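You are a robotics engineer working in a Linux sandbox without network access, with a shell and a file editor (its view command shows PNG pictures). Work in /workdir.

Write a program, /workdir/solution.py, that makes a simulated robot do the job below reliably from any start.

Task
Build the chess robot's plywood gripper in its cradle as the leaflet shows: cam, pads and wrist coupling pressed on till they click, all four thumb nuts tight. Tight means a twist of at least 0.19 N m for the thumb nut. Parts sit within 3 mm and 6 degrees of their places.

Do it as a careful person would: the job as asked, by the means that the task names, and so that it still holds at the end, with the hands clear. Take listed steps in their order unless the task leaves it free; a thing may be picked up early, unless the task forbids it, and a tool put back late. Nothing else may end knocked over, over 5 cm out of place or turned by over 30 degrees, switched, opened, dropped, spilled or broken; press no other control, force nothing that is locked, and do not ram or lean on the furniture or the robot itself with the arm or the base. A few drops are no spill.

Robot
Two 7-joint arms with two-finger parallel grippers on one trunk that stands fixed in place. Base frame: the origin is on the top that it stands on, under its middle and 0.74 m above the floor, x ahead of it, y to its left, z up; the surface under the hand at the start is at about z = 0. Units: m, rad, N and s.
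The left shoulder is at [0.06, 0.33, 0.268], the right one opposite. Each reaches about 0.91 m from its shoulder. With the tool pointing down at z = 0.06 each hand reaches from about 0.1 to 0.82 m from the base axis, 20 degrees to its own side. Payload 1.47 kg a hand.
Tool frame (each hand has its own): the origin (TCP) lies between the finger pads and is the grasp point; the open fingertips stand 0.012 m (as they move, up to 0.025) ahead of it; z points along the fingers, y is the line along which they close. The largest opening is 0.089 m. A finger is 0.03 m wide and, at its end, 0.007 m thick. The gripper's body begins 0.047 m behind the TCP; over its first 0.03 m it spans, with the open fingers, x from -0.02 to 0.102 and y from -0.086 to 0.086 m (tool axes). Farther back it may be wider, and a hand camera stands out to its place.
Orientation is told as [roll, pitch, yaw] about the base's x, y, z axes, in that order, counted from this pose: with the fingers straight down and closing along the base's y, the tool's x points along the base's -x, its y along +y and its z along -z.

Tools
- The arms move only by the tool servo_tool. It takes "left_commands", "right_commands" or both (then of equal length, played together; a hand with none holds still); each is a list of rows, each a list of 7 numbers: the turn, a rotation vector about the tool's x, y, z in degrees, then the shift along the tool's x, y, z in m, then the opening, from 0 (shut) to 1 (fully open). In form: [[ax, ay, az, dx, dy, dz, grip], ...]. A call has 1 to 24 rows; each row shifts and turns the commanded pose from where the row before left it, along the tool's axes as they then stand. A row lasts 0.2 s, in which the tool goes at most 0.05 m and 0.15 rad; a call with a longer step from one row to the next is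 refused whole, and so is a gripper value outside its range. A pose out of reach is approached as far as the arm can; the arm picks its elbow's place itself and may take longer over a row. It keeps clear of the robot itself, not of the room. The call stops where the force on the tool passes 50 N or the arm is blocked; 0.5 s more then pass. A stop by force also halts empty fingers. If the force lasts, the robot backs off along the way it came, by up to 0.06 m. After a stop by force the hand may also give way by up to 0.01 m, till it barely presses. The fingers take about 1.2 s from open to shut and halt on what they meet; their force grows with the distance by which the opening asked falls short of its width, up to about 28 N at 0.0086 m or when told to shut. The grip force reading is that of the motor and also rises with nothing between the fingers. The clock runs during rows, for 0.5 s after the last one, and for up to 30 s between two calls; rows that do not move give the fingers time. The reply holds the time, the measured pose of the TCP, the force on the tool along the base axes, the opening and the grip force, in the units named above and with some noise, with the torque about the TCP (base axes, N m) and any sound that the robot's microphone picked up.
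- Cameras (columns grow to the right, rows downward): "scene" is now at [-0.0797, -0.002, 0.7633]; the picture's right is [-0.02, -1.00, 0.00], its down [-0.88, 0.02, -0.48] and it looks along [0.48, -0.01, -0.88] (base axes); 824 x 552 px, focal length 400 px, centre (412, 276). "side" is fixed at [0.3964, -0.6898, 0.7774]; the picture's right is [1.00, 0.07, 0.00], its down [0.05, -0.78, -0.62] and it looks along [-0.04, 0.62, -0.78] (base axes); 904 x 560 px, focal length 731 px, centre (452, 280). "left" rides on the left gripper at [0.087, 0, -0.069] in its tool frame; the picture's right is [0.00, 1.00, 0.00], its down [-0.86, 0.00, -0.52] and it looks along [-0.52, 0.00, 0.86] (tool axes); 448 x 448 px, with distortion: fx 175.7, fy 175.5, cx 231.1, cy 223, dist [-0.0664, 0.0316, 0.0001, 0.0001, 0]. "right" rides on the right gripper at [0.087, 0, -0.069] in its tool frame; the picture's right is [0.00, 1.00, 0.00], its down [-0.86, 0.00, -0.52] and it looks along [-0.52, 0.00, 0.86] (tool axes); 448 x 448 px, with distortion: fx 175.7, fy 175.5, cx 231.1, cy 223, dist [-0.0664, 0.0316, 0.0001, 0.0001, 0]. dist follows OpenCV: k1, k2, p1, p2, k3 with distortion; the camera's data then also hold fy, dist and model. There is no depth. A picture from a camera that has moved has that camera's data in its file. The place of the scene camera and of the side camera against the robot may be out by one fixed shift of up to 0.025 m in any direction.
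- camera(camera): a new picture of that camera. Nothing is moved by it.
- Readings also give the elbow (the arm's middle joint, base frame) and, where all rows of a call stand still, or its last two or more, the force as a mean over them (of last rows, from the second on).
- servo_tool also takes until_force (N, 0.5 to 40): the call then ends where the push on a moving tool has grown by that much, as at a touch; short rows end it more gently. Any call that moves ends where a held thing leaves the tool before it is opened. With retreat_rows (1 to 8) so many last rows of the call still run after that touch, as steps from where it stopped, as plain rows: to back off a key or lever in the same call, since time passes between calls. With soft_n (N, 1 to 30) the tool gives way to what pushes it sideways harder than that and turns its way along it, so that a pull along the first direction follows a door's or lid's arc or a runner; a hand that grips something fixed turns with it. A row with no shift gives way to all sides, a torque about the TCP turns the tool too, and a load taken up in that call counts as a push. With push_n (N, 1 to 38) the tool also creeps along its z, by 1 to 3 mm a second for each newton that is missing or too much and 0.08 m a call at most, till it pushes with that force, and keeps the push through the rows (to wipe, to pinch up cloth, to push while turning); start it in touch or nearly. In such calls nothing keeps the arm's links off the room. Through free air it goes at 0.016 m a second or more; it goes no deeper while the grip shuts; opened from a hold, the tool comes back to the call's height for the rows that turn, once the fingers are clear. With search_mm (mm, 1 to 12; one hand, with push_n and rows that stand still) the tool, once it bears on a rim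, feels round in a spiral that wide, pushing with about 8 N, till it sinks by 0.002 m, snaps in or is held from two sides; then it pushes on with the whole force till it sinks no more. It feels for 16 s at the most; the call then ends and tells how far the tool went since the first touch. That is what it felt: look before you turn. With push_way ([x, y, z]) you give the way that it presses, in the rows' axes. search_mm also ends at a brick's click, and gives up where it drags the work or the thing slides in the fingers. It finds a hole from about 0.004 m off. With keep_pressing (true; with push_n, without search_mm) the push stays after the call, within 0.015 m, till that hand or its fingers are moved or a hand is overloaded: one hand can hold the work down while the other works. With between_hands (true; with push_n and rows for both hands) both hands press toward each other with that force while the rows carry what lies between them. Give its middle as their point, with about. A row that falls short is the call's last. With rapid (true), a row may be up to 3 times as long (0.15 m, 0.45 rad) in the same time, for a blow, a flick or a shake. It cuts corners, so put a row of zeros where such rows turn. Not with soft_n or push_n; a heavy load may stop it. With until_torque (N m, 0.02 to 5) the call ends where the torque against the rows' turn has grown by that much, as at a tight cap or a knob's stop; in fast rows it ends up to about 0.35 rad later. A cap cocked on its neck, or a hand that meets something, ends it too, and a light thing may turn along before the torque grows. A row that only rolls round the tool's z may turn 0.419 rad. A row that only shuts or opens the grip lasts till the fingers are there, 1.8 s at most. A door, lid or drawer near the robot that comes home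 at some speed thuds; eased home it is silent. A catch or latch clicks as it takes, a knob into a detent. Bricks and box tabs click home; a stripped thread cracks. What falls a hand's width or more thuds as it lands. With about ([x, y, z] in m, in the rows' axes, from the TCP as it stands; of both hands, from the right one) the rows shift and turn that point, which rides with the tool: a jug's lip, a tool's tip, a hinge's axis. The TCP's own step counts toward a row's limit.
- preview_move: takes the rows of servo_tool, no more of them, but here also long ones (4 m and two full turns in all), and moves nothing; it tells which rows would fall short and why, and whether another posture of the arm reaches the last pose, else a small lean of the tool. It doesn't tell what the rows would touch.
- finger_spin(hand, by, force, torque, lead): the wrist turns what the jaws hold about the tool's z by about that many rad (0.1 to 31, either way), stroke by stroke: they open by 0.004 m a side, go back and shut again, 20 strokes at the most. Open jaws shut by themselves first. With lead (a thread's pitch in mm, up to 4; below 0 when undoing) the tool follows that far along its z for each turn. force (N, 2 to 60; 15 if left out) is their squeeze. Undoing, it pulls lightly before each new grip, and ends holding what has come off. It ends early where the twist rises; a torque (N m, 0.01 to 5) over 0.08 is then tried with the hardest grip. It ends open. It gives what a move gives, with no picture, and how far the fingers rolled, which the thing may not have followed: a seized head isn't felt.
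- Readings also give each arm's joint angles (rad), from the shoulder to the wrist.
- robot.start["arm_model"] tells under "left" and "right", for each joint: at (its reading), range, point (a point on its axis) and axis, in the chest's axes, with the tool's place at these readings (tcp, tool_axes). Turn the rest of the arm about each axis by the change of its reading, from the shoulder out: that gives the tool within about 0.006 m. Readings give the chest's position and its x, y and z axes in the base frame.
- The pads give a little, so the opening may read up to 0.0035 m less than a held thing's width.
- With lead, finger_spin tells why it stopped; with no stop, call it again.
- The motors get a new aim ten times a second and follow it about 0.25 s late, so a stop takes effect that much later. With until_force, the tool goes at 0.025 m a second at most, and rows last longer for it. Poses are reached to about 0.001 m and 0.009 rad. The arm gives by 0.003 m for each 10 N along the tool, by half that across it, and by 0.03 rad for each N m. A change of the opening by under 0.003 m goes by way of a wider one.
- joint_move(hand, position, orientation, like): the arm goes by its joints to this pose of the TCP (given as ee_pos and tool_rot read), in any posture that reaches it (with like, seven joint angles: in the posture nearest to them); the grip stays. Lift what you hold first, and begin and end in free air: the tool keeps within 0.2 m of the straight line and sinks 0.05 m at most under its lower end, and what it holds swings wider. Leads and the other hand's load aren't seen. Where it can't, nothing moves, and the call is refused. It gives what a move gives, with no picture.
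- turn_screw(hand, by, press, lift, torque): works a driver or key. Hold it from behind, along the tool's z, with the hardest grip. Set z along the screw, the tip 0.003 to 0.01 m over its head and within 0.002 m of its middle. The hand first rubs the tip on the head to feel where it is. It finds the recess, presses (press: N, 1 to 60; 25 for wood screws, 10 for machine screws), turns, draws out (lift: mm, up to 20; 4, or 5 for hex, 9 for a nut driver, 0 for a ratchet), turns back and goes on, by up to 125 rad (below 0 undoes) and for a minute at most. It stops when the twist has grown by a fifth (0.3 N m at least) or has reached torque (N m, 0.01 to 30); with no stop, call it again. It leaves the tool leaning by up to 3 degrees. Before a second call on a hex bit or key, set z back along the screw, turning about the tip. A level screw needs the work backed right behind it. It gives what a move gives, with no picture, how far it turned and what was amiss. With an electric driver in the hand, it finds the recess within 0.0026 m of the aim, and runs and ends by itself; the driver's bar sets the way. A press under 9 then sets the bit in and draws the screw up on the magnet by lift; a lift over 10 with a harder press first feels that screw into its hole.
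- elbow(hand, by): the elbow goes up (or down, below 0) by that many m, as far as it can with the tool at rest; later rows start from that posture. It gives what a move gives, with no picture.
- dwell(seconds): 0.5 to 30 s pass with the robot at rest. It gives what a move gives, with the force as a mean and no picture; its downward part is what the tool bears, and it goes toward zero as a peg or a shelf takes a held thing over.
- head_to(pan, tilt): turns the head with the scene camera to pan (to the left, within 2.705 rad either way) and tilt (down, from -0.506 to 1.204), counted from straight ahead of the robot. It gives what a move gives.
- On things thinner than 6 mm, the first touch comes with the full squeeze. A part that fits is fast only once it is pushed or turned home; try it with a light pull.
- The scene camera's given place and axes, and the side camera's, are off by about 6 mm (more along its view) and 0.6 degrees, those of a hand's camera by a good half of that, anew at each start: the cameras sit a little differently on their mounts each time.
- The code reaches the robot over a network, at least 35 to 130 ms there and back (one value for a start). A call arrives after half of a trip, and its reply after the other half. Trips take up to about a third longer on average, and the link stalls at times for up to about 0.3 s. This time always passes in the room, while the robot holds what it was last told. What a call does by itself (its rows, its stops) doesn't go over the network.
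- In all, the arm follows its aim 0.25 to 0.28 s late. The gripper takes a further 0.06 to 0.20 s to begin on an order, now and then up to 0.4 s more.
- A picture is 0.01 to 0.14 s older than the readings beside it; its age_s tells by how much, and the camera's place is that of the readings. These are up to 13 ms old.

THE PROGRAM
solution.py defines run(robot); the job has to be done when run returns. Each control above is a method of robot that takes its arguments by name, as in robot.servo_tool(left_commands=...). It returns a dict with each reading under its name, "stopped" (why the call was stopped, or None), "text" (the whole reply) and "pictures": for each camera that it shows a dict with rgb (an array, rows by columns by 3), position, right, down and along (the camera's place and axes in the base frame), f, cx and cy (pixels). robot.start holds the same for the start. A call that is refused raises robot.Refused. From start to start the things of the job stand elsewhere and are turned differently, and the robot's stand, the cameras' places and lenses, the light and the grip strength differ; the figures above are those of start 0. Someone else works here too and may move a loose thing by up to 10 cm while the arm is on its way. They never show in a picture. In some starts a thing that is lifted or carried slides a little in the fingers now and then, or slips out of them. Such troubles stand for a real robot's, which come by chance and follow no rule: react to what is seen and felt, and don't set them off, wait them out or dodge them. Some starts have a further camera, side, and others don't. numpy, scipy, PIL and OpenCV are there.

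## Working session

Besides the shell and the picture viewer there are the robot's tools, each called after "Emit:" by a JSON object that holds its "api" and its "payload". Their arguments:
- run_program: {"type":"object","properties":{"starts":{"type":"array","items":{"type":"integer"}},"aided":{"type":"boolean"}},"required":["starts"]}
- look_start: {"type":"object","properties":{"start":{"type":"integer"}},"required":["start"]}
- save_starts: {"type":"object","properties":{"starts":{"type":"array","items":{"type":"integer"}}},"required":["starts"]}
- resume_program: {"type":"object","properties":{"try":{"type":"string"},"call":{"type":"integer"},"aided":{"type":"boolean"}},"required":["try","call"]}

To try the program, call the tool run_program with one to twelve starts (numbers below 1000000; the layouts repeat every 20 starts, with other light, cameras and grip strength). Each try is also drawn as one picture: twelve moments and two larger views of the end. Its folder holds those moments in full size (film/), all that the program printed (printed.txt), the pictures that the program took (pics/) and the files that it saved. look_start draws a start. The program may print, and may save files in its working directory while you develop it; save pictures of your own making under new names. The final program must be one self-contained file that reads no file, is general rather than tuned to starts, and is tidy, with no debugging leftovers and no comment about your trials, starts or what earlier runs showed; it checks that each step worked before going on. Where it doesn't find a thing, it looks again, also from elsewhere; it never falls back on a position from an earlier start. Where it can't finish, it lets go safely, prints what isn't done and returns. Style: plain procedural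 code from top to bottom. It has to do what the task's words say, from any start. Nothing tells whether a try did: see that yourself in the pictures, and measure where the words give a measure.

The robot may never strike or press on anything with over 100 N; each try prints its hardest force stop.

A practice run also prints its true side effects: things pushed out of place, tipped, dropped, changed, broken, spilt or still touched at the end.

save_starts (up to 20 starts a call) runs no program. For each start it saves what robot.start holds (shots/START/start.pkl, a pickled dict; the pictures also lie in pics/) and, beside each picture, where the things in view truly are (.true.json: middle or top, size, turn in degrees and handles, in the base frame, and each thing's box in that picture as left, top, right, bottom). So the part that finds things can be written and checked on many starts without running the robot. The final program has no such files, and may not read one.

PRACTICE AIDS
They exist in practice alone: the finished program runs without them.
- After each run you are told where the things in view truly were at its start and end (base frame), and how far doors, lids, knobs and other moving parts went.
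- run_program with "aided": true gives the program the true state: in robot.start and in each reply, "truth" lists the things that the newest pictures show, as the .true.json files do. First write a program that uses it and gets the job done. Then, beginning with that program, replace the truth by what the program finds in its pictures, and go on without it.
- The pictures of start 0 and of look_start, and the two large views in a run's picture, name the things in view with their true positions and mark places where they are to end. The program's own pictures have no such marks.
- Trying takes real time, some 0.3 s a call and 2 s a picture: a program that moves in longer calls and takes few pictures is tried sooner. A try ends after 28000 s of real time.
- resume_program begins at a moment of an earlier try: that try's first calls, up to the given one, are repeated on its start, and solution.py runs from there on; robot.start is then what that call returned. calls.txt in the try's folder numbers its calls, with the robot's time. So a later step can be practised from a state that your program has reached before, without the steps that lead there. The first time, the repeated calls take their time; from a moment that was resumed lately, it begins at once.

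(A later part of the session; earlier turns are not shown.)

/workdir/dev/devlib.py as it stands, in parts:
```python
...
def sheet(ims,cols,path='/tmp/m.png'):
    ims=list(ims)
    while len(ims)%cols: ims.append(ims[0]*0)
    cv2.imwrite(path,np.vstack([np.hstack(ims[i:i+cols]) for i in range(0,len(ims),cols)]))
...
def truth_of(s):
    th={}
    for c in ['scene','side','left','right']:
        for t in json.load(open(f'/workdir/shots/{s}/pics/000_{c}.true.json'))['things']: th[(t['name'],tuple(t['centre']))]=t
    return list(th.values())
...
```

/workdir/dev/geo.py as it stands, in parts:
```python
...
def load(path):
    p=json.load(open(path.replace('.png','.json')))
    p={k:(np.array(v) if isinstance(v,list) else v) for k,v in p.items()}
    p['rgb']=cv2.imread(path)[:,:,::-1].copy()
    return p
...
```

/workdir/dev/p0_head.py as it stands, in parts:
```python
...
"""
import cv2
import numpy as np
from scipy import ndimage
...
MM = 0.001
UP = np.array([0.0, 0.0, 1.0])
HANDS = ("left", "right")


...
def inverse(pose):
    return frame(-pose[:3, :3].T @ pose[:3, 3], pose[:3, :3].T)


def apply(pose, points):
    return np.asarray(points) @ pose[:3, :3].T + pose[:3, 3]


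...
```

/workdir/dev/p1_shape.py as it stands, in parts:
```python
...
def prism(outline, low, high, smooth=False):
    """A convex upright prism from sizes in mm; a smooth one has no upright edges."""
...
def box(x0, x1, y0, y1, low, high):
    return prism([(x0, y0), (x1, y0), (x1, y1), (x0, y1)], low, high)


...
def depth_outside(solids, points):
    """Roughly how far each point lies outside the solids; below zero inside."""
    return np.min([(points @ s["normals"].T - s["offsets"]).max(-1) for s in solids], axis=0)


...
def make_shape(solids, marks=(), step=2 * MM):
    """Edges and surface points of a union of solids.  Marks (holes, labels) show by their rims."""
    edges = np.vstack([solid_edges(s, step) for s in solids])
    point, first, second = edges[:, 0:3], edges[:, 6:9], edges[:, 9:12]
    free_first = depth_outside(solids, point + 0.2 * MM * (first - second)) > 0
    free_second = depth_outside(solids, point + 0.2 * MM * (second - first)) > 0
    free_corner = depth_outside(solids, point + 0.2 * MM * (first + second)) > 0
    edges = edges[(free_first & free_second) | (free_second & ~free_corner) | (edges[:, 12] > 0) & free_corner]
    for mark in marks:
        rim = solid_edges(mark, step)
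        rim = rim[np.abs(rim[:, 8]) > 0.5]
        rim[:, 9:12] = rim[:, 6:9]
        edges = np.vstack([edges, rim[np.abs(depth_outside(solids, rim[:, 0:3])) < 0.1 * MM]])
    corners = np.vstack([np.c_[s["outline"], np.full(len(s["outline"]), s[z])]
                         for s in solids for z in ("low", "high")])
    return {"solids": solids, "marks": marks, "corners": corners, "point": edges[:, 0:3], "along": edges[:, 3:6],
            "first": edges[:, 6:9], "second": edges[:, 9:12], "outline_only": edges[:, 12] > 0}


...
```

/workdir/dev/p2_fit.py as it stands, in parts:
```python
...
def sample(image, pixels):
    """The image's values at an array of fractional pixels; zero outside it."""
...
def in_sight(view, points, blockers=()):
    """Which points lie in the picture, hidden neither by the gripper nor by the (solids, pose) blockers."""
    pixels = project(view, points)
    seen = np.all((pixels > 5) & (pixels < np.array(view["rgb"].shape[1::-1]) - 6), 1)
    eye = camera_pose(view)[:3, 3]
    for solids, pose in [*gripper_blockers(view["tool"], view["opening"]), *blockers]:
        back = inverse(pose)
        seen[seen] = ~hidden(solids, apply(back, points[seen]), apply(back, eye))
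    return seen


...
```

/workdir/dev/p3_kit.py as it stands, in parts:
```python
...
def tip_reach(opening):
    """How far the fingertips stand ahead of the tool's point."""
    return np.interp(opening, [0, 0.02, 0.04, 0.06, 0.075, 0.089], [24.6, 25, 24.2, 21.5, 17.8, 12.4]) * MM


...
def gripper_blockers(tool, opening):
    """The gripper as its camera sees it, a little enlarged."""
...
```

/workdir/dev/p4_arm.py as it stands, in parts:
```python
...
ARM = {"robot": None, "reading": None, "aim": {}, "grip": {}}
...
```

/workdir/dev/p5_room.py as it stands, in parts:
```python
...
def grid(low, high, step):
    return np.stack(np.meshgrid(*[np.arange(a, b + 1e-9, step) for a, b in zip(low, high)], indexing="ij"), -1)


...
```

```bash
cd /workdir/dev; cat p3*.py p4*.py p5*.py
```

```text
# ---------------------------------------------------------------- the kit, in mm

MAT_TOP = 14 * MM
STUDS = [(45, 45), (45, -45), (-45, 45), (-45, -45)]
PIVOTS = [(-20, 24), (-20, -24)]
SHAFT = (20, 0)
FINGER_TIP = (-98, 0)


def base_shape():
    solids = [box(-58, 58, -58, 58, 0, 8), box(-56, -47, -36, 36, 8, 34), box(-56, -47, -11, 11, 34, 43),
              box(4, 9.3, -16, 16, 8, 14), box(50.7, 56, -16, 16, 8, 14), box(-125, -109, -55, 55, 0, 34)]
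    solids += [disc(3, 8, 77, at) for at in STUDS] + [disc(3, 8, 55, at) for at in PIVOTS]
    for side in (1, -1):
        solids += [box(9.3, 50.7, 10.7 * side, 16 * side, 8, 14), box(58.6 * side, 70.6 * side, -35, 35, 0, 6),
                   box(-35, 35, 58.6 * side, 70.6 * side, 0, 6)]
    return make_shape(solids, step=4 * MM)


def finger_shape(side):
    spine = [(48, 0), (-44, 0), (-72, 13 * side), FINGER_TIP]
    solids = [disc(17, 0, 12), disc(3, 12, 22, FINGER_TIP)] + [disc(7, 0, 12, at) for at in spine]
    solids += [bar(start, end, 14.1, 0, 12) for start, end in zip(spine, spine[1:])]
    return make_shape(solids, [disc(6.1, 0, 12)], step=3 * MM)


def ring_shape(radius, height, bore):
    return make_shape([disc(radius, 0, height)], [disc(bore, 0, height)])


BASE = base_shape()
SHAPES = {
    "servo": make_shape([box(-20, 20, -10, 10, 0, 24), disc(2.9, 24, 32.5, (-10, 0))],
                        [box(-1, 17, -7.5, 7.5, 23.8, 24), disc(7, 23.8, 24, (-10, 0))]),
    "cam": make_shape([oval(22, 14, 0, 12)], [disc(3, 0, 12)]),
    "bush": make_shape([disc(10, 0, 26), disc(5.7, 26, 38)], [disc(3.3, 0, 38)]),
    "left finger": finger_shape(1),
    "right finger": finger_shape(-1),
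    "collar": ring_shape(10, 9, 3.5),
    "pad": ring_shape(9, 14, 3.1),
    "spacer": ring_shape(7, 49, 3.4),
    "cover": make_shape([box(-58, 58, -58, 58, 0, 6), disc(7, 6, 22)], [disc(3.6, 0, 6, at) for at in STUDS], 3 * MM),
    "nut": ring_shape(13, 13, 3.2),
    "coupling": ring_shape(18, 18, 7),
}


def tip_reach(opening):
    """How far the fingertips stand ahead of the tool's point."""
    return np.interp(opening, [0, 0.02, 0.04, 0.06, 0.075, 0.089], [24.6, 25, 24.2, 21.5, 17.8, 12.4]) * MM


def gripper_solids(opening):
    half, tip = opening / 2 / MM, tip_reach(opening) / MM
    solids = [box(-22, 34, -52, 52, -62, -46), box(-36, 36, -53, 53, -200, -62)]
    for side in (1, -1):
        for width, thick, low, high in ((15, 7, 0, 17), (16, 13, 17, 42), (16, 21, 42, 50), (16, 29, 50, 58),
                                        (16, 38, 58, 66), (12, min(50, 88 - half), 66, 105)):
            solids.append(box(-width, width, half * side, (half + thick) * side, tip - high, tip - low))
    return solids


def gripper_blockers(tool, opening):
    """The gripper as its camera sees it, a little enlarged."""
    half, tip = opening / 2 / MM, tip_reach(opening) / MM
    solids = [box(-40, 40, -70, 70, -200, -42)]
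    for side in (1, -1):
        for thick, low, high in ((8.5, -1, 15), (15, 15, 38), (26, 38, 50), (45, 50, 105)):
            solids.append(box(-17, 17, (half - 0.7) * side, (half + thick) * side, tip - high, tip - low))
    return [(solids, tool)]


# ---------------------------------------------------------------- the arms

FINGERS_DOWN = np.diag([-1.0, 1.0, -1.0])
WIDEST = 0.089
ARM = {"robot": None, "reading": None, "aim": {}, "grip": {}}


def reading(hand, name):
    return np.array(ARM["reading"][f"{hand}_{name}"])


def tool_pose(hand):
    axes = Rotation.from_euler("xyz", reading(hand, "tool_rot")).as_matrix() @ FINGERS_DOWN
    return frame(reading(hand, "ee_pos"), axes)


def tool_axes(yaw, lean=0.0):
    """Fingers down, turned by yaw; a lean above zero raises the camera."""
    return spin(yaw) @ FINGERS_DOWN @ turn([0, lean, 0])


def forward(hand, joints):
    """The tool's pose, and a point and the direction of each joint's axis."""
    start = ARM["robot"].start
    model = start["arm_model"][hand]
    pose, points, axes = frame(start["chest position"]), [], []
    for point, axis, angle in zip(np.array(model["point"]), unit(np.array(model["axis"])), joints - model["at"]):
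        points.append(apply(pose, point))
        axes.append(pose[:3, :3] @ axis)
        step = turn(axis * angle)
        pose = pose @ frame(point - step @ point, step)
    return pose @ frame(model["tcp"], np.transpose(model["tool_axes"])), np.array(points), np.array(axes)


def shoulder(hand):
    start = ARM["robot"].start
    return np.add(start["chest position"], start["arm_model"][hand]["point"][0])


def solve_joints(hand, target, swivel, seed=None):
    """Joint angles for a tool pose with the third joint at swivel, or None."""
    side = 1 if hand == "right" else -1
    azimuth = heading(target[:3, 3] - shoulder(hand))
    roll = wrap(side * (azimuth - heading(target[:3, 1]) + np.pi / 2) - np.pi)
    joints = np.array([side * azimuth - swivel, 0.0, swivel, 1.9, 0.0, 1.2, roll] if seed is None else seed)
    joints[2] = swivel
    free = [0, 1, 3, 4, 5, 6]
    for _ in range(25):
        pose, points, axes = forward(hand, joints)
        error = np.r_[target[:3, 3] - pose[:3, 3], 0.3 * cv2.Rodrigues(target[:3, :3] @ pose[:3, :3].T)[0][:, 0]]
        if np.linalg.norm(error) < 3e-4:
            if seed is None:
                joints[6] = wrap(joints[6])
            low, high = np.transpose(ARM["robot"].start["arm_model"][hand]["range"])
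            return joints if np.all((joints > low + 0.15) & (joints < high - 0.15)) else None
        rates = np.vstack([np.cross(axes, pose[:3, 3] - points).T, 0.3 * axes.T])[:, free]
        step = np.linalg.solve(rates.T @ rates + 1e-4 * np.eye(6), rates.T @ error)
        joints[free] += step * min(1, 0.4 / np.abs(step).max())
    return None


def note(reply):
    ARM["reading"] = reply
    return reply


def rows_between(start, end, grip, step):
    vector = turn_of(start[:3, :3].T @ end[:3, :3])
    shift = end[:3, 3] - start[:3, 3]
    count = max(1, int(np.ceil(max(np.linalg.norm(shift) / step, np.linalg.norm(vector) / 0.14))))
    return [[*np.degrees(vector / count), *((start[:3, :3] @ turn(vector * i / count)).T @ shift / count), grip]
            for i in range(count)]


def send(hand, rows, **options):
    rows = [[float(value) for value in row] for row in rows]
    return note(ARM["robot"].servo_tool(**{f"{hand}_commands": rows}, **options))


def move(hand, *targets, step=0.03, rest=0, **options):
    """Straight lines through the targets; False where the move was stopped."""
    rows, start = [], ARM["aim"][hand]
    for target in targets:
        rows += rows_between(start, target, ARM["grip"][hand], step)
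        start = target
    rows += [[0, 0, 0, 0, 0, 0, ARM["grip"][hand]]] * rest
    for first in range(0, len(rows), 24):
        if send(hand, rows[first:first + 24], **options)["stopped"]:
            ARM["aim"][hand] = tool_pose(hand)
            return False
    ARM["aim"][hand] = start
    return True


def set_opening(hand, width):
    ARM["grip"][hand] = float(np.clip(width / WIDEST, 0, 1))
    send(hand, [[0, 0, 0, 0, 0, 0, ARM["grip"][hand]]])
    return float(reading(hand, "opening"))


def take_view(hand):
    picture = ARM["robot"].camera(camera=hand)["pictures"][hand]
    return make_view(hand, picture, tool_pose(hand), float(reading(hand, "opening")))


# ---------------------------------------------------------------- the room: mat, base plate, leaflet

ROOM = {"base": None, "colours": {}, "fixed": []}
MAT = make_shape([box(-200, 100, -380, 380, -14, 0)], step=12 * MM)


def chroma(rgb):
    logs = np.log(rgb + 4)
    return logs[..., ::2] - logs[..., 1:2]


def grid(low, high, step):
    return np.stack(np.meshgrid(*[np.arange(a, b + 1e-9, step) for a, b in zip(low, high)], indexing="ij"), -1)


def clear_pixels(view, pixels):
    """Which pixels lie in the picture and off the open fingers."""
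    across, down = pixels[..., 0], pixels[..., 1]
    between = np.abs(across - view["centre"][0]) < 50
    return (across > 3) & (across < 444) & (down > 3) & (down < np.where(between, 350, 250))


def plan_chroma(views, points):
    """The middling chroma of points over the views; not a number where none shows them."""
    layers = []
    for view in views:
        pixels = project(view, points)
        layers.append(np.where(clear_pixels(view, pixels)[..., None], chroma(sample(view["rgb"], pixels)), np.nan))
    layers = np.sort(layers, axis=0)
    middle = np.sum(~np.isnan(layers), axis=0, keepdims=True) // 2
    return np.take_along_axis(layers, middle, axis=0)[0]


def largest_patch(mask):
    labels, _ = ndimage.label(mask)
    return labels == np.argmax(np.bincount(labels.ravel(), mask.ravel()))


def find_base(views):
    """The base plate's pose from the green mat that carries its cradle, or None."""
    points = grid((0.08, -0.6, MAT_TOP), (0.7, 0.6, MAT_TOP), 3 * MM)[:, :, 0]
    colours = plan_chroma(views, points)
    green = largest_patch(ndimage.binary_opening(np.all(colours < -0.08, axis=2), iterations=2))
    middle, (long, short), angle = cv2.minAreaRect(points[green][:, :2].astype(np.float32))
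    if abs(max(long, short) - 0.76) > 0.05 or abs(min(long, short) - 0.3) > 0.05:
        return None
    yaw = wrap(2 * np.radians(angle + (90 if long > short else 0))) / 2
    pose = frame([*middle, MAT_TOP], spin(yaw)) @ frame([50 * MM, 0, 0])
    return fit(MAT, pose, views, [10 * MM, 10 * MM, 1e-5, 1e-5, 1e-5, 0.02], (10, 8, 6, 4))


def calibrate(views, base):
    """Finds one camera's place on its mount, and the base plate's pose, from views all round the plate."""
    spread = [8 * MM, 8 * MM, 0.3 * MM, 1e-5, 1e-5, 0.02]
    base = fit(BASE, base, views, spread, (9, 8, 6, 5, 4, 3), calibrate=True)
    return fit(BASE, base, views, spread, (3, 2, 1.5, 1.5), calibrate=True)


def learn_colours(hand, views):
    """Notes the chroma of mat and table as this hand's camera sees them."""
    mat = apply(ROOM["base"], grid((-0.19, -0.37, 0), (0.09, 0.37, 0), 0.01))
    table = apply(ROOM["base"], grid((-0.28, -0.25, -MAT_TOP), (-0.21, 0.25, -MAT_TOP), 0.01))
    ROOM["colours"][hand] = [np.nanmedian(plan_chroma(views, at.reshape(-1, 3)), axis=0) for at in (mat, table)]


def foreground(view):
    """For each pixel, how surely (0 to 1) it shows neither mat nor table."""
    mat, table = ROOM["colours"][view["hand"]]
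    offset, span = chroma(cv2.GaussianBlur(view["rgb"], (0, 0), 0.6)) - mat, table - mat
    share = np.clip(offset @ span / (span @ span), 0, 1)
    return np.clip((np.linalg.norm(offset - share[..., None] * span, axis=2) - 0.09) / 0.12, 0, 1)


def vote(views, maps, points):
    """The mean of the maps at each point, over the views that show it from near; zero for fewer than two."""
    total, count = np.zeros(points.shape[:-1]), np.zeros(points.shape[:-1])
    for view, image in zip(views, maps):
        pixels = project(view, points)
        seen = clear_pixels(view, pixels) & (np.linalg.norm(points - view["told"][:3, 3], axis=-1) < 0.4)
        total += seen * sample(image, pixels)
        count += seen
    return np.where(count >= 2, total / np.maximum(count, 1), 0)


def find_leaflet(views):
    """The pose of the middle of the leaflet's foot, behind the mat."""
    points = apply(ROOM["base"], grid((0.102, -0.5, -MAT_TOP), (0.24, 0.5, -MAT_TOP), 2 * MM)[:, :, 0])
    card = largest_patch(ndimage.binary_opening(vote(views, map(foreground, views), points) > 0.6, np.ones((15, 25))))
    columns = np.flatnonzero(card.any(0))
    foot = points[card.argmax(0)[columns], columns]
    foot = foot[np.abs(foot[:, 0] - np.median(foot[:, 0])) < 0.025]
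    along_x, along_y, x, y = cv2.fitLine(foot[:, :2].astype(np.float32), cv2.DIST_L1, 0, 0.01, 0.001)[:, 0]
    middle = (foot[0, 1] + foot[-1, 1]) / 2
    return frame([x + (middle - y) * along_x / along_y, middle, 0], spin(-np.arctan(along_x / along_y)))
```

```bash
cd /workdir/dev; cat x_util.py x_phys.py devlib.py e5.py t19.py t12.py mk.sh
```

```text
import pickle,time
np.set_printoptions(precision=4,suppress=True,linewidth=200)
LAST={}
def begin(robot):
    if 'arm_model' not in robot.start: print('no arm model');robot.start['arm_model']=pickle.load(open('/workdir/shots/0/start.pkl','rb'))['arm_model']
    ARM['robot']=robot;note(robot.start)
    for h in HANDS: ARM['aim'][h]=tool_pose(h);ARM['grip'][h]=1.0 if reading(h,'opening')>0.085 else 0.0
def TP(p,yaw=0,lean=0): return frame(p,tool_axes(np.radians(yaw),np.radians(lean)))
def jgo(h,T):
    best=None
    for q3 in [0,0.3,0.6,-0.3,0.9,-0.6]:
        q=solve_joints(h,T,q3)
        if q is None: continue
        _,P,A=forward(h,q);y=(P[3]+0.11*A[3])[1]+0.06
        c=abs(q3)*0.02+(max(0,y-0.48) if h=='left' else 0)
        if best is None or c<best[0]: best=(c,q)
    if best is None: print('no ik',h,T[:3,3]); return False
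    try: r=note(ARM['robot'].joint_move(hand=h,position=T[:3,3].tolist(),orientation=Rotation.from_matrix(T[:3,:3]@FINGERS_DOWN).as_euler('xyz').tolist(),like=best[1].tolist()))
    except ARM['robot'].Refused as e: print('refused',e,T[:3,3]); return False
    ARM['aim'][h]=T
    if r['stopped']: print('STOP',r['stopped'])
    return True
def snap(h,name,wait=True):
    if wait: note(ARM['robot'].dwell(seconds=0.5))
    r=ARM['robot'].camera(camera=h)
    LAST['r']=r
    r['state']={k:v for k,v in ARM['reading'].items() if k not in('pictures','truth')}
    pickle.dump(r,open(name+'.pkl','wb'))
    return make_view(h,r['pictures'][h],tool_pose(h),float(reading(h,'opening')))
def extra():
    t=ARM['reading']['text'].split('\n')
    return [l.replace('; the commanded pose is now the measured one','') for l in t if not l.startswith(('left_','right_','chest','head pan','clock','stops so','left joints','right joints'))]
def st(h,tag=''):
    print(tag,'t',ARM['reading']['clock'],'F',reading(h,'contact_force'),'M',reading(h,'moment'),'op',reading(h,'opening'),'gf',reading(h,'grip_force'),extra())
def view_pose(target,dist,yaw,lean,row=130):
    R=tool_axes(np.radians(yaw),np.radians(lean));a=np.radians(31.15)-np.arctan((223-row)/175.5)
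    return frame(np.array(target)-R@np.array([-np.sin(a),0,np.cos(a)])*dist-R@np.array([0.087,0,-0.069]),R)

MOUNT['left'][:]=[-.0006,.002,.0025,.0024,.0082,-.0091];MOUNT['right'][:]=[.0017,.0012,.0025,-.0001,-.0032,-.0008]
B=frame([.4215,-.0239,.014],spin(np.radians(-.28)))
def at(x,y,z,yaw=0): return B@frame(np.array([x,y,z])*MM,spin(np.radians(yaw)))
FLAT=[3*MM,3*MM,1e-5,1e-5,1e-5,0.1]
def pp(T): return np.r_[T[:3,3]*1000,np.degrees(turn_of(T[:3,:3]))].round(2)
def look(h,name):
    time.sleep(0.3);return snap(h,name,False)
def sgo(h,T):
    for d in (0,0.06,0.12):
        if jgo(h,shifted(T,d*unit(np.array([.4,0,T[2,3]])-T[:3,3]))): return move(h,T) if d else True
    assert 0
def xpick(h,kind,pose,yaw,width,tip,off=(0,0),tag=''):
    sh=SHAPES[kind]
    def G(): return frame(apply(pose,[off[0]*MM,off[1]*MM,tip*MM+tip_reach(width*MM)]),tool_axes(np.radians(yaw)))
    set_opening(h,(width+16)*MM)
    sgo(h,shifted(G(),[0,0,0.15-G()[2,3]]))
    move(h,raised(G(),0.06),rest=2)
    v=look(h,tag+'a');key=kind.split()[-1]
    tr=[t for t in LAST['r']['truth'] if key in t['name']]
    if key in('bush','collar','pad','spacer') and tr:
        c=min(tr,key=lambda t:np.linalg.norm(t['centre'][:2]-pose[:2,3]))['centre']
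        if np.linalg.norm(c[:2]-pose[:2,3])>0.01: print('MOVED',c);return xpick(h,kind,frame([c[0],c[1],pose[2,3]]),yaw,width,tip,off,tag)
    pose=fit(sh,pose,[v],FLAT,(8,6,4,3,2,1.5));print(kind,'seen',pp(pose),agreement(sh,pose,[v]))
    assert agreement(sh,pose,[v])>0.35
    move(h,G(),step=0.015,rest=1);
    set_opening(h,0);st(h,'closed')
    v=look(h,tag+'b');pose=fit(sh,pose,[v],FLAT,(3,2,1.5,1.5));print(kind,'gripped',pp(pose),agreement(sh,pose,[v]))
    held=inverse(camera_pose(v))@pose;it=inverse(tool_pose(h))@pose;print('in tool',pp(it))
    A=ARM['aim'][h];move(h,shifted(A,[0,0,0.15-A[2,3]]),rest=1);pass
    if A[0,3]<0.25: move(h,shifted(ARM['aim'][h],[0.08,0,0.03]))
    return held,it
def xhover(h,kind,held,intool,target,above,tag=''):
    sh=SHAPES[kind];T=raised(target,above*MM)@inverse(intool)
    assert jgo(h,shifted(T,[0,0,0.2-T[2,3]]))
    move(h,T,rest=2);v=look(h,tag+'c');P=camera_pose(v)@held
    P2=fit(sh,P,[v],[MM,MM,MM,.01,.01,.01],(3,2,1.5,1.5));print('hover',pp(inverse(target)@P),'refit',pp(inverse(target)@P2),agreement(sh,P2,[v]))
    intool=inverse(tool_pose(h))@P
    return intool
def where(h,intool,target,tag=''): print(tag,'part-target',pp(inverse(target)@tool_pose(h)@intool));st(h,tag)
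def xinsert(h,kind,held,it,T,above,width,force=10,tag='',search=3):
    it=xhover(h,kind,held,it,T,above+4,tag)
    move(h,raised(T,above*MM)@inverse(it),step=0.005,rest=1);print('above',pp(inverse(T)@tool_pose(h)@it))
    move(h,raised(T,-3*MM)@inverse(it),step=0.005,until_force=4);where(h,it,T,'touched')
    z=(inverse(T)@tool_pose(h)@it)[2,3]
    if z>2.5*MM: xpush(h,force,search_mm=search);where(h,it,T,'searched')
    return it
def xpush(h,force,n=3,**o):
    send(h,[[0,0,0,0,0,0,ARM['grip'][h]]]*n,push_n=force,**o);ARM['aim'][h]=tool_pose(h)
def xleave(h,kind,target,width,tag=''):
    set_opening(h,(width+6)*MM)
    move(h,raised(ARM['aim'][h],0.07),rest=2);v=look(h,tag+'d')
    P=fit(SHAPES[kind],target,[v],[MM,MM,3*MM,.02,.02,.05],(4,3,2,1.5,1.5));print('left',pp(inverse(target)@P),agreement(SHAPES[kind],P,[v]))
    A=ARM['aim'][h];move(h,shifted(A,[0,0,0.2-A[2,3]]))
def face(intool,target,h,yaw):
    T=target@inverse(intool);d=np.radians(yaw)-(heading(T[:3,1])-np.pi/2)
    return target@frame(axes=spin(d))
import pickle,glob,os,sys
for f in sorted(glob.glob('/workdir/dev/p[0-9]*.py')): exec(compile(open(f).read(),f,'exec'))
np.set_printoptions(precision=4,suppress=True,linewidth=200)
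R0=np.diag([-1.,1,-1])
def loadview(f):
    r=pickle.load(open(f,'rb'));(h,p),=r['pictures'].items();s=r['state']
    v=make_view(h,p,frame(s[h+'_ee_pos'],Rotation.from_euler('xyz',s[h+'_tool_rot']).as_matrix()@R0),s[h+'_opening']);v['raw']=p['rgb'];v['truth']=r.get('truth');v['name']=os.path.basename(f)[:-4];return v
def overlay(view,items,centre=None,half=60,scale=4,gamma=0.7,blockers=()):
    c=project(view,np.array(centre if centre is not None else items[0][1][:3,3]))
    n=int(2*half*scale);A=np.array([[-scale,0,n/2+scale*c[0]],[0,-scale,n/2+scale*c[1]]],float)
    a=cv2.warpAffine(view.get('raw',view['rgb']),A,(n,n),flags=cv2.INTER_CUBIC)[:,:,::-1]
    a=np.ascontiguousarray((255*(np.clip(a,0,255)/255)**gamma).astype(np.uint8))
    for shape,pose in items:
        i=visible_edges(shape,pose,view,blockers)
        for u in project(view,apply(pose,shape['point'][i]))@A[:,:2].T+A[:,2]:
            if np.abs(u).max()<1e4: cv2.circle(a,(int(round(u[0])),int(round(u[1]))),1 if scale>2.5 else 0,(255,0,255),-1)
    return a
def sheet(ims,cols,path='/tmp/m.png'):
    ims=list(ims)
    while len(ims)%cols: ims.append(ims[0]*0)
    cv2.imwrite(path,np.vstack([np.hstack(ims[i:i+cols]) for i in range(0,len(ims),cols)]))
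def fit_params(build,par,groups,spread,reaches=(4,3,3,2,2,1.5,1.5,1.5,1.5),calibrate=False,psd=2.0):
    """groups: list of [pose, views]; fits named params + poses."""
    names=list(par);x=np.array([par[n] for n in names],float)+1e-3*np.sin(np.arange(len(names))+1);x0=x.copy();n=len(x);G=len(groups)
    sp=np.r_[[psd]*n,np.tile(spread,G),[5e-3 if calibrate else 1e-9]*3,[0.01 if calibrate else 1e-9]*3];ch=np.zeros(len(sp))
    for reach in reaches:
        sh=build(dict(zip(names,x)));D=[]
        for k in range(n):
            y=x.copy();y[k]+=1e-5;D.append((build(dict(zip(names,y)))['point']-sh['point'])/1e-5)
        D=np.array(D);J=[];O=[];W=[]
        for g,(pose,views) in enumerate(groups):
            for v in views:
                i=visible_edges(sh,pose,v)
                if not len(i): continue
                r,o,w=edge_equations(sh,pose,v,i,reach);j=np.zeros((len(i),len(sp)))
                j[:,:n]=np.sum((D[:,i]@pose[:3,:3].T)*r[:,:3],2).T;j[:,n+6*g:n+6*g+6]=r[:,:6];j[:,-6:]=r[:,6:]
                J.append(j);O.append(o);W.append(w)
        s=robust_step(np.vstack(J),np.concatenate(O),np.concatenate(W),reach,sp,ch);ch+=s;x+=s[:n]
        for g in range(G):
            d=s[n+6*g:n+6*g+6];p=groups[g][0];groups[g][0]=frame(p[:3,3]+d[:3],turn(d[3:])@p[:3,:3])
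        MOUNT[groups[0][1][0]['hand']]+=s[-6:]
    par=dict(zip(names,x));sh=build(par)
    print({k:round(float(v),2) for k,v in par.items()})
    for pose,views in groups: print('  pose',pose[:3,3]*1000,np.degrees(turn_of(pose[:3,:3])),'agree',round(agreement(sh,pose,views),3))
    return sh,par
import json
def survey_dir(s): return sorted(glob.glob(f'/workdir/runs/00[79]_start{s}'))[-1]
def survey_views(s): return [loadview(f) for f in sorted(glob.glob(survey_dir(s)+'/*.pkl'))]
def truth_of(s):
    th={}
    for c in ['scene','side','left','right']:
        for t in json.load(open(f'/workdir/shots/{s}/pics/000_{c}.true.json'))['things']: th[(t['name'],tuple(t['centre']))]=t
    return list(th.values())
def load_survey(s):
    B,M=pickle.load(open('/workdir/dev/calib.pkl','rb'))[s]
    for h in HANDS: MOUNT[h][:]=M[h]
    ROOM['base']=B
    return survey_views(s)
def run(robot):
    begin(robot)
    for h,o in (('right','left'),('left','right')):
        s=1 if h=='left' else -1
        jgo(o,TP([0.40,0.38,0.28],90) if o=='left' else TP([0.36,-0.52,0.28],-90))
        k=0
        for x,y in ((0.43,0.38),(0.29,0.38),(0.27,0.22),(0.43,0.22),(0.43,0.06),(0.26,0.06)):
            if jgo(h,TP([x,s*y,0.17],s*90,12)): time.sleep(0.4);snap(h,'%s_s%d'%(h,k),False)
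            k+=1
        for yaw,lean,row in ((90,-35,150),(10,-10,120),(180,5,110),(270,-25,170)):
            T=view_pose([0.41,-0.02,0.04],0.22,s*yaw,lean,row)
            if jgo(h,T): time.sleep(0.4);snap(h,'%s_c%d'%(h,k),False)
            k+=1
from devlib import *
import time
rows=[]
for s in (1,2,3,4,5,6,7,8,9,10,13):
    V=load_survey(s);t=time.time();B=ROOM['base']
    for h in HANDS: learn_colours(h,[v for v in V if v['hand']==h])
    Lf=find_leaflet(V);maps=[foreground(v) for v in V]
    G=grid((.13,-.48,.003),(.6,.46,.066),.003)
    vol=np.stack([vote(V,maps,G[:,:,k]) for k in range(G.shape[2])],-1)
    L=apply(inverse(B),G);K=apply(inverse(Lf),G)
    vol[(np.abs(L[...,0]+.05)<.152)&(np.abs(L[...,1])<.382)&(L[...,2]<.003)]=0
    vol[(L[...,0]>-.13)&(L[...,0]<.075)&(np.abs(L[...,1])<.075)]=0
    vol[(K[...,0]>-.002+0.47*K[...,2])&(np.abs(K[...,1])<.23)]=0
    lab,n=ndimage.label(vol>0.7);T=truth_of(s);print(s,Lf[:3,3],np.degrees(heading(Lf[:3,0])).round(1),n,round(time.time()-t,1))
    top=np.where(vol>0.7,G[...,2],0).max(2)
    im=cv2.applyColorMap((top/.07*255).astype(np.uint8)[::-1,::-1],cv2.COLORMAP_TURBO);rows.append(cv2.resize(im,None,fx=1.7,fy=1.7,interpolation=cv2.INTER_NEAREST))
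    pickle.dump((vol.astype(np.float16),Lf),open(f'/tmp/vol{s}.pkl','wb'))
sheet(rows,3)
from devlib import *
import sys
d=sys.argv[1];ims=[]
for n in sys.argv[2:]:
    v=loadview(f'../runs/{d}/{n}.pkl');ims.append(cv2.resize((255*(v['raw'][110:380,90:370,::-1]/255)**.7).astype(np.uint8),None,fx=1.5,fy=1.5,interpolation=cv2.INTER_CUBIC))
sheet(ims,min(4,len(ims)))
#!/bin/bash
cd /workdir/dev; cat "$@" > /workdir/solution.py
```

View /workdir/start0/pics/000_scene.png

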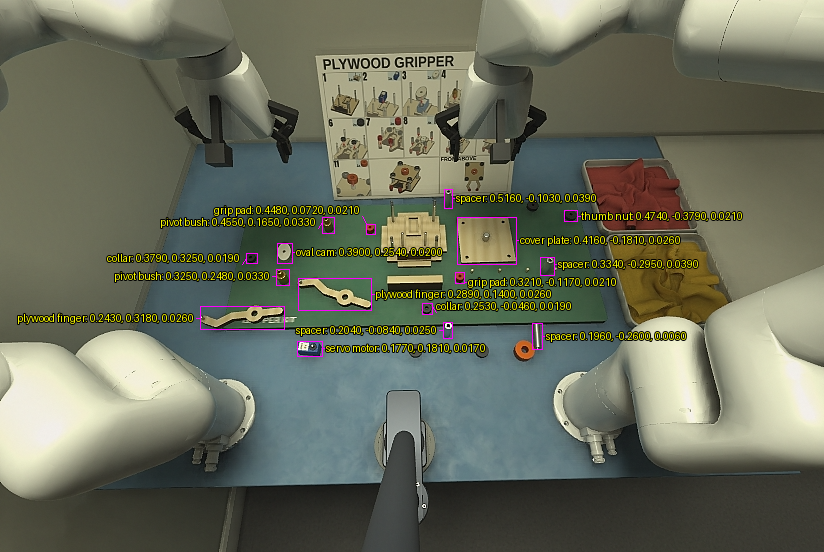

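```bash
cd /workdir/dev
python - <<'EOF'
import re
s=open('p0_head.py').read()
s=s.replace('import cv2\n','import functools\nimport itertools\nimport time\n\nimport cv2\n')
s=s.replace('HANDS = ("left", "right")\n','HANDS = ("right", "left")\nSIDE = {"right": -1, "left": 1}\n\n\nclass Trouble(Exception):\n    """A step did not work out."""\n')
open('p0_head.py','w').write(s)
s=open('p1_shape.py').read()
s=s.replace('''    return {"solids": solids, "marks": marks, "corners": corners, "point": edges[:, 0:3], "along": edges[:, 3:6],
            "first": edges[:, 6:9], "second": edges[:, 9:12], "outline_only": edges[:, 12] > 0}
''','''    middle = (corners.min(0) + corners.max(0)) / 2
    return {"solids": solids, "marks": marks, "corners": corners, "middle": middle,
            "radius": np.linalg.norm(corners - middle, axis=1).max(), "point": edges[:, 0:3], "along": edges[:, 3:6],
            "first": edges[:, 6:9], "second": edges[:, 9:12], "outline_only": edges[:, 12] > 0}


def gap_between(shape, pose, other, other_pose):
    """Roughly the distance between two shapes; below zero where they overlap."""
    relative = inverse(pose) @ other_pose
    least = depth_outside(shape["solids"], apply(relative, other["middle"])) - other["radius"]
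    if least > 0.03:
        return least
    return min(depth_outside(shape["solids"], apply(relative, other["point"])).min(),
               depth_outside(other["solids"], apply(inverse(relative), shape["point"])).min())
''')
open('p1_shape.py','w').write(s)
s=open('p3_kit.py').read()
a=s.index('def gripper_solids');b=s.index('def gripper_blockers')
s=s[:a]+'''@functools.cache
def hand_shape(opening_mm):
    """Fingers, body, camera and wrist, the last three with room to spare."""
    half, tip = opening_mm / 2, tip_reach(opening_mm * MM) / MM
    wrist = [(56 * np.cos(angle), 56 * np.sin(angle)) for angle in np.arange(8) * np.pi / 4]
    solids = [box(-26, 36, -55, 55, -75, -43), box(-41, 41, -57, 57, -150, -75), box(30, 109, -29, 29, -117, -50),
              prism(wrist, -300, -150)]
    for side in (1, -1):
        for width, thick, low, high in ((15, 7, 0, 17), (16, 13, 17, 42), (16, 21, 42, 50), (16, 29, 50, 58),
                                        (16, 38, 58, 66), (14, min(52, 90 - half), 66, 105)):
            solids.append(box(-width, width, half * side, (half + thick) * side, tip - high, tip - low))
    return make_shape(solids, step=8 * MM)


'''+s[b:]
s=s.replace('''def gripper_blockers(tool, opening):
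    """The gripper as its camera sees it, a little enlarged."""
    half, tip = opening / 2 / MM, tip_reach(opening) / MM''','''@functools.cache
def finger_outlines(opening_mm):
    """The gripper as its camera sees it, a little enlarged."""
    half, tip = opening_mm / 2, tip_reach(opening_mm * MM) / MM''').replace('    return [(solids, tool)]\n','    return solids\n')
open('p3_kit.py','w').write(s)
s=open('p2_fit.py').read()
s=s.replace('[*gripper_blockers(view["tool"], view["opening"]), *blockers]','[(finger_outlines(round(view["opening"] / MM)), view["tool"]), *blockers]')
open('p2_fit.py','w').write(s)
s=open('p4_arm.py').read()
s=s.replace('''    picture = ARM["robot"].camera''','''    time.sleep(0.3)
    picture = ARM["robot"].camera''')
s=s.replace('ARM = {"robot": None, "reading": None, "aim": {}, "grip": {}}','ARM = {"robot": None, "reading": None, "aim": {}, "grip": {}, "at work": set(HANDS)}')
s=s.replace('side = 1 if hand == "right" else -1\n','side = -SIDE[hand]\n')
open('p4_arm.py','w').write(s)
EOF
python - <<'EOF'
import pickle,numpy as np
for s in (0,1,6,11):
    st=pickle.load(open(f'/workdir/shots/{s}/start.pkl','rb'))
    print(s,st['chest position'],st['left_ee_pos'],st['right_ee_pos'],st['left_tool_rot'])
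print(st.keys())
for k,v in st['arm_model']['right'].items(): print(k,v)
EOF
python - <<'EOF'
from devlib import *
for s in range(20):
    T=truth_of(s)
    print(s,[(t['name'][:8],np.round(t['centre'],3).tolist()) for t in T if not any(k in t['name'] for k in('spacer','nut','collar','pad','bush','finger','cam','servo','cover','coupling'))])
print(T[0])
EOF
```

```text
0 [0.0, 0.0, 0.2679] [0.4035, 0.2268, 0.2952] [0.4399, -0.1439, 0.2548] [0.0, 0.0, 0.0]
1 [0.0001, 0.0, 0.268] [0.3795, 0.2652, 0.3114] [0.3773, -0.1051, 0.324] [0.0, 0.0, 0.0]
6 [-0.0001, -0.0001, 0.268] [0.3937, 0.2432, 0.2774] [0.387, -0.0593, 0.3537] [0.0, 0.0, 0.0]
11 [0.0001, -0.0001, 0.268] [0.3958, 0.24, 0.2848] [0.3658, -0.1398, 0.342] [0.0, 0.0, 0.0]
dict_keys(['stopped', 'text', 'clock', 'left_ee_pos', 'left_tool_rot', 'left_contact_force', 'left_moment', 'left_opening', 'left_grip_force', 'left_joint angles', 'left_elbow', 'right_ee_pos', 'right_tool_rot', 'right_contact_force', 'right_moment', 'right_opening', 'right_grip_force', 'right_joint angles', 'right_elbow', 'chest position', 'chest axes', 'pictures', 'arm_model'])
at [1.04702, -0.43878, -0.3838, 2.10295, -0.16109, 1.45054, -2.42618]
range [[-3.05433, 3.05433], [-2.02458, 2.05949], [-3.05433, 3.05433], [-0.05236, 3.15905], [-3.05433, 3.05433], [-1.65806, 3.10669], [-3.05433, 3.05433]]
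point [[0.06, -0.33, 0.0], [0.06, -0.33, 0.0], [-0.0023, -0.4378, 0.2653], [0.0368, -0.4095, 0.286], [0.3084, -0.1896, 0.3208], [0.3084, -0.1896, 0.3208], [0.3658, -0.1398, 0.2238]]
axis [[0.0, 0.0, 1.0], [-0.8659, 0.5002, 0.0], [-0.2125, -0.3678, 0.9053], [-0.6333, 0.7574, 0.1591], [0.7491, 0.6516, -0.1199], [-0.6563, 0.7545, -0.0001], [0.0, -0.0001, -1.0]]
slides [False, False, False, False, False, False, False]
tcp [0.3658, -0.1398, 0.074]
tool_axes [[-1.0, -0.0005, 0.0], [-0.0005, 1.0, -0.0001], [0.0, -0.0001, -1.0]]
0 []
1 []
2 []
3 []
4 []
5 []
6 []
7 []
8 []
9 []
10 []
11 []
12 []
13 []
14 []
15 []
16 []
17 []
18 []
19 []
{'name': 'servo motor', 'centre': [0.398, 0.345, 0.031], 'size': [0.02, 0.04, 0.034], 'yaw': 69.0, 'tilt': 0, 'foot_top_z': [0.014, 0.048], 'box': [409, 114, 454, 145]}
```

```bash
cd /workdir/dev; cat > t20.py <<'EOF'
from devlib import *
ims=[]
for s in range(20):
    st=pickle.load(open(f'/workdir/shots/{s}/start.pkl','rb'))
    G=grid((-.05,-.75,0),(.85,.75,0),.004)[:,:,0][::-1,::-1]
    p=st['pictures']['scene'];R=np.stack([p['right'],p['down'],p['along']],1);L=(G-p['position'])@R
    uv=L[...,:2]/L[...,2:]*p['f']+[p['cx'],p['cy']]
    a=sample(p['rgb'],uv)[:,:,::-1].copy();a=(255*(a/255)**.7).astype(np.uint8)
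    for y in (.58,-.44): cv2.line(a,(int((.75-y)/.004),0),(int((.75-y)/.004),300),(255,0,255),1)
    cv2.line(a,(0,int((.85-.78)/.004)),(400,int((.85-.78)/.004)),(255,0,255),1)
    cv2.putText(a,str(s),(5,215),0,.6,(0,255,255),2);ims.append(a)
sheet(ims,4)
EOF
python t20.py
```

```text
(no output)
```

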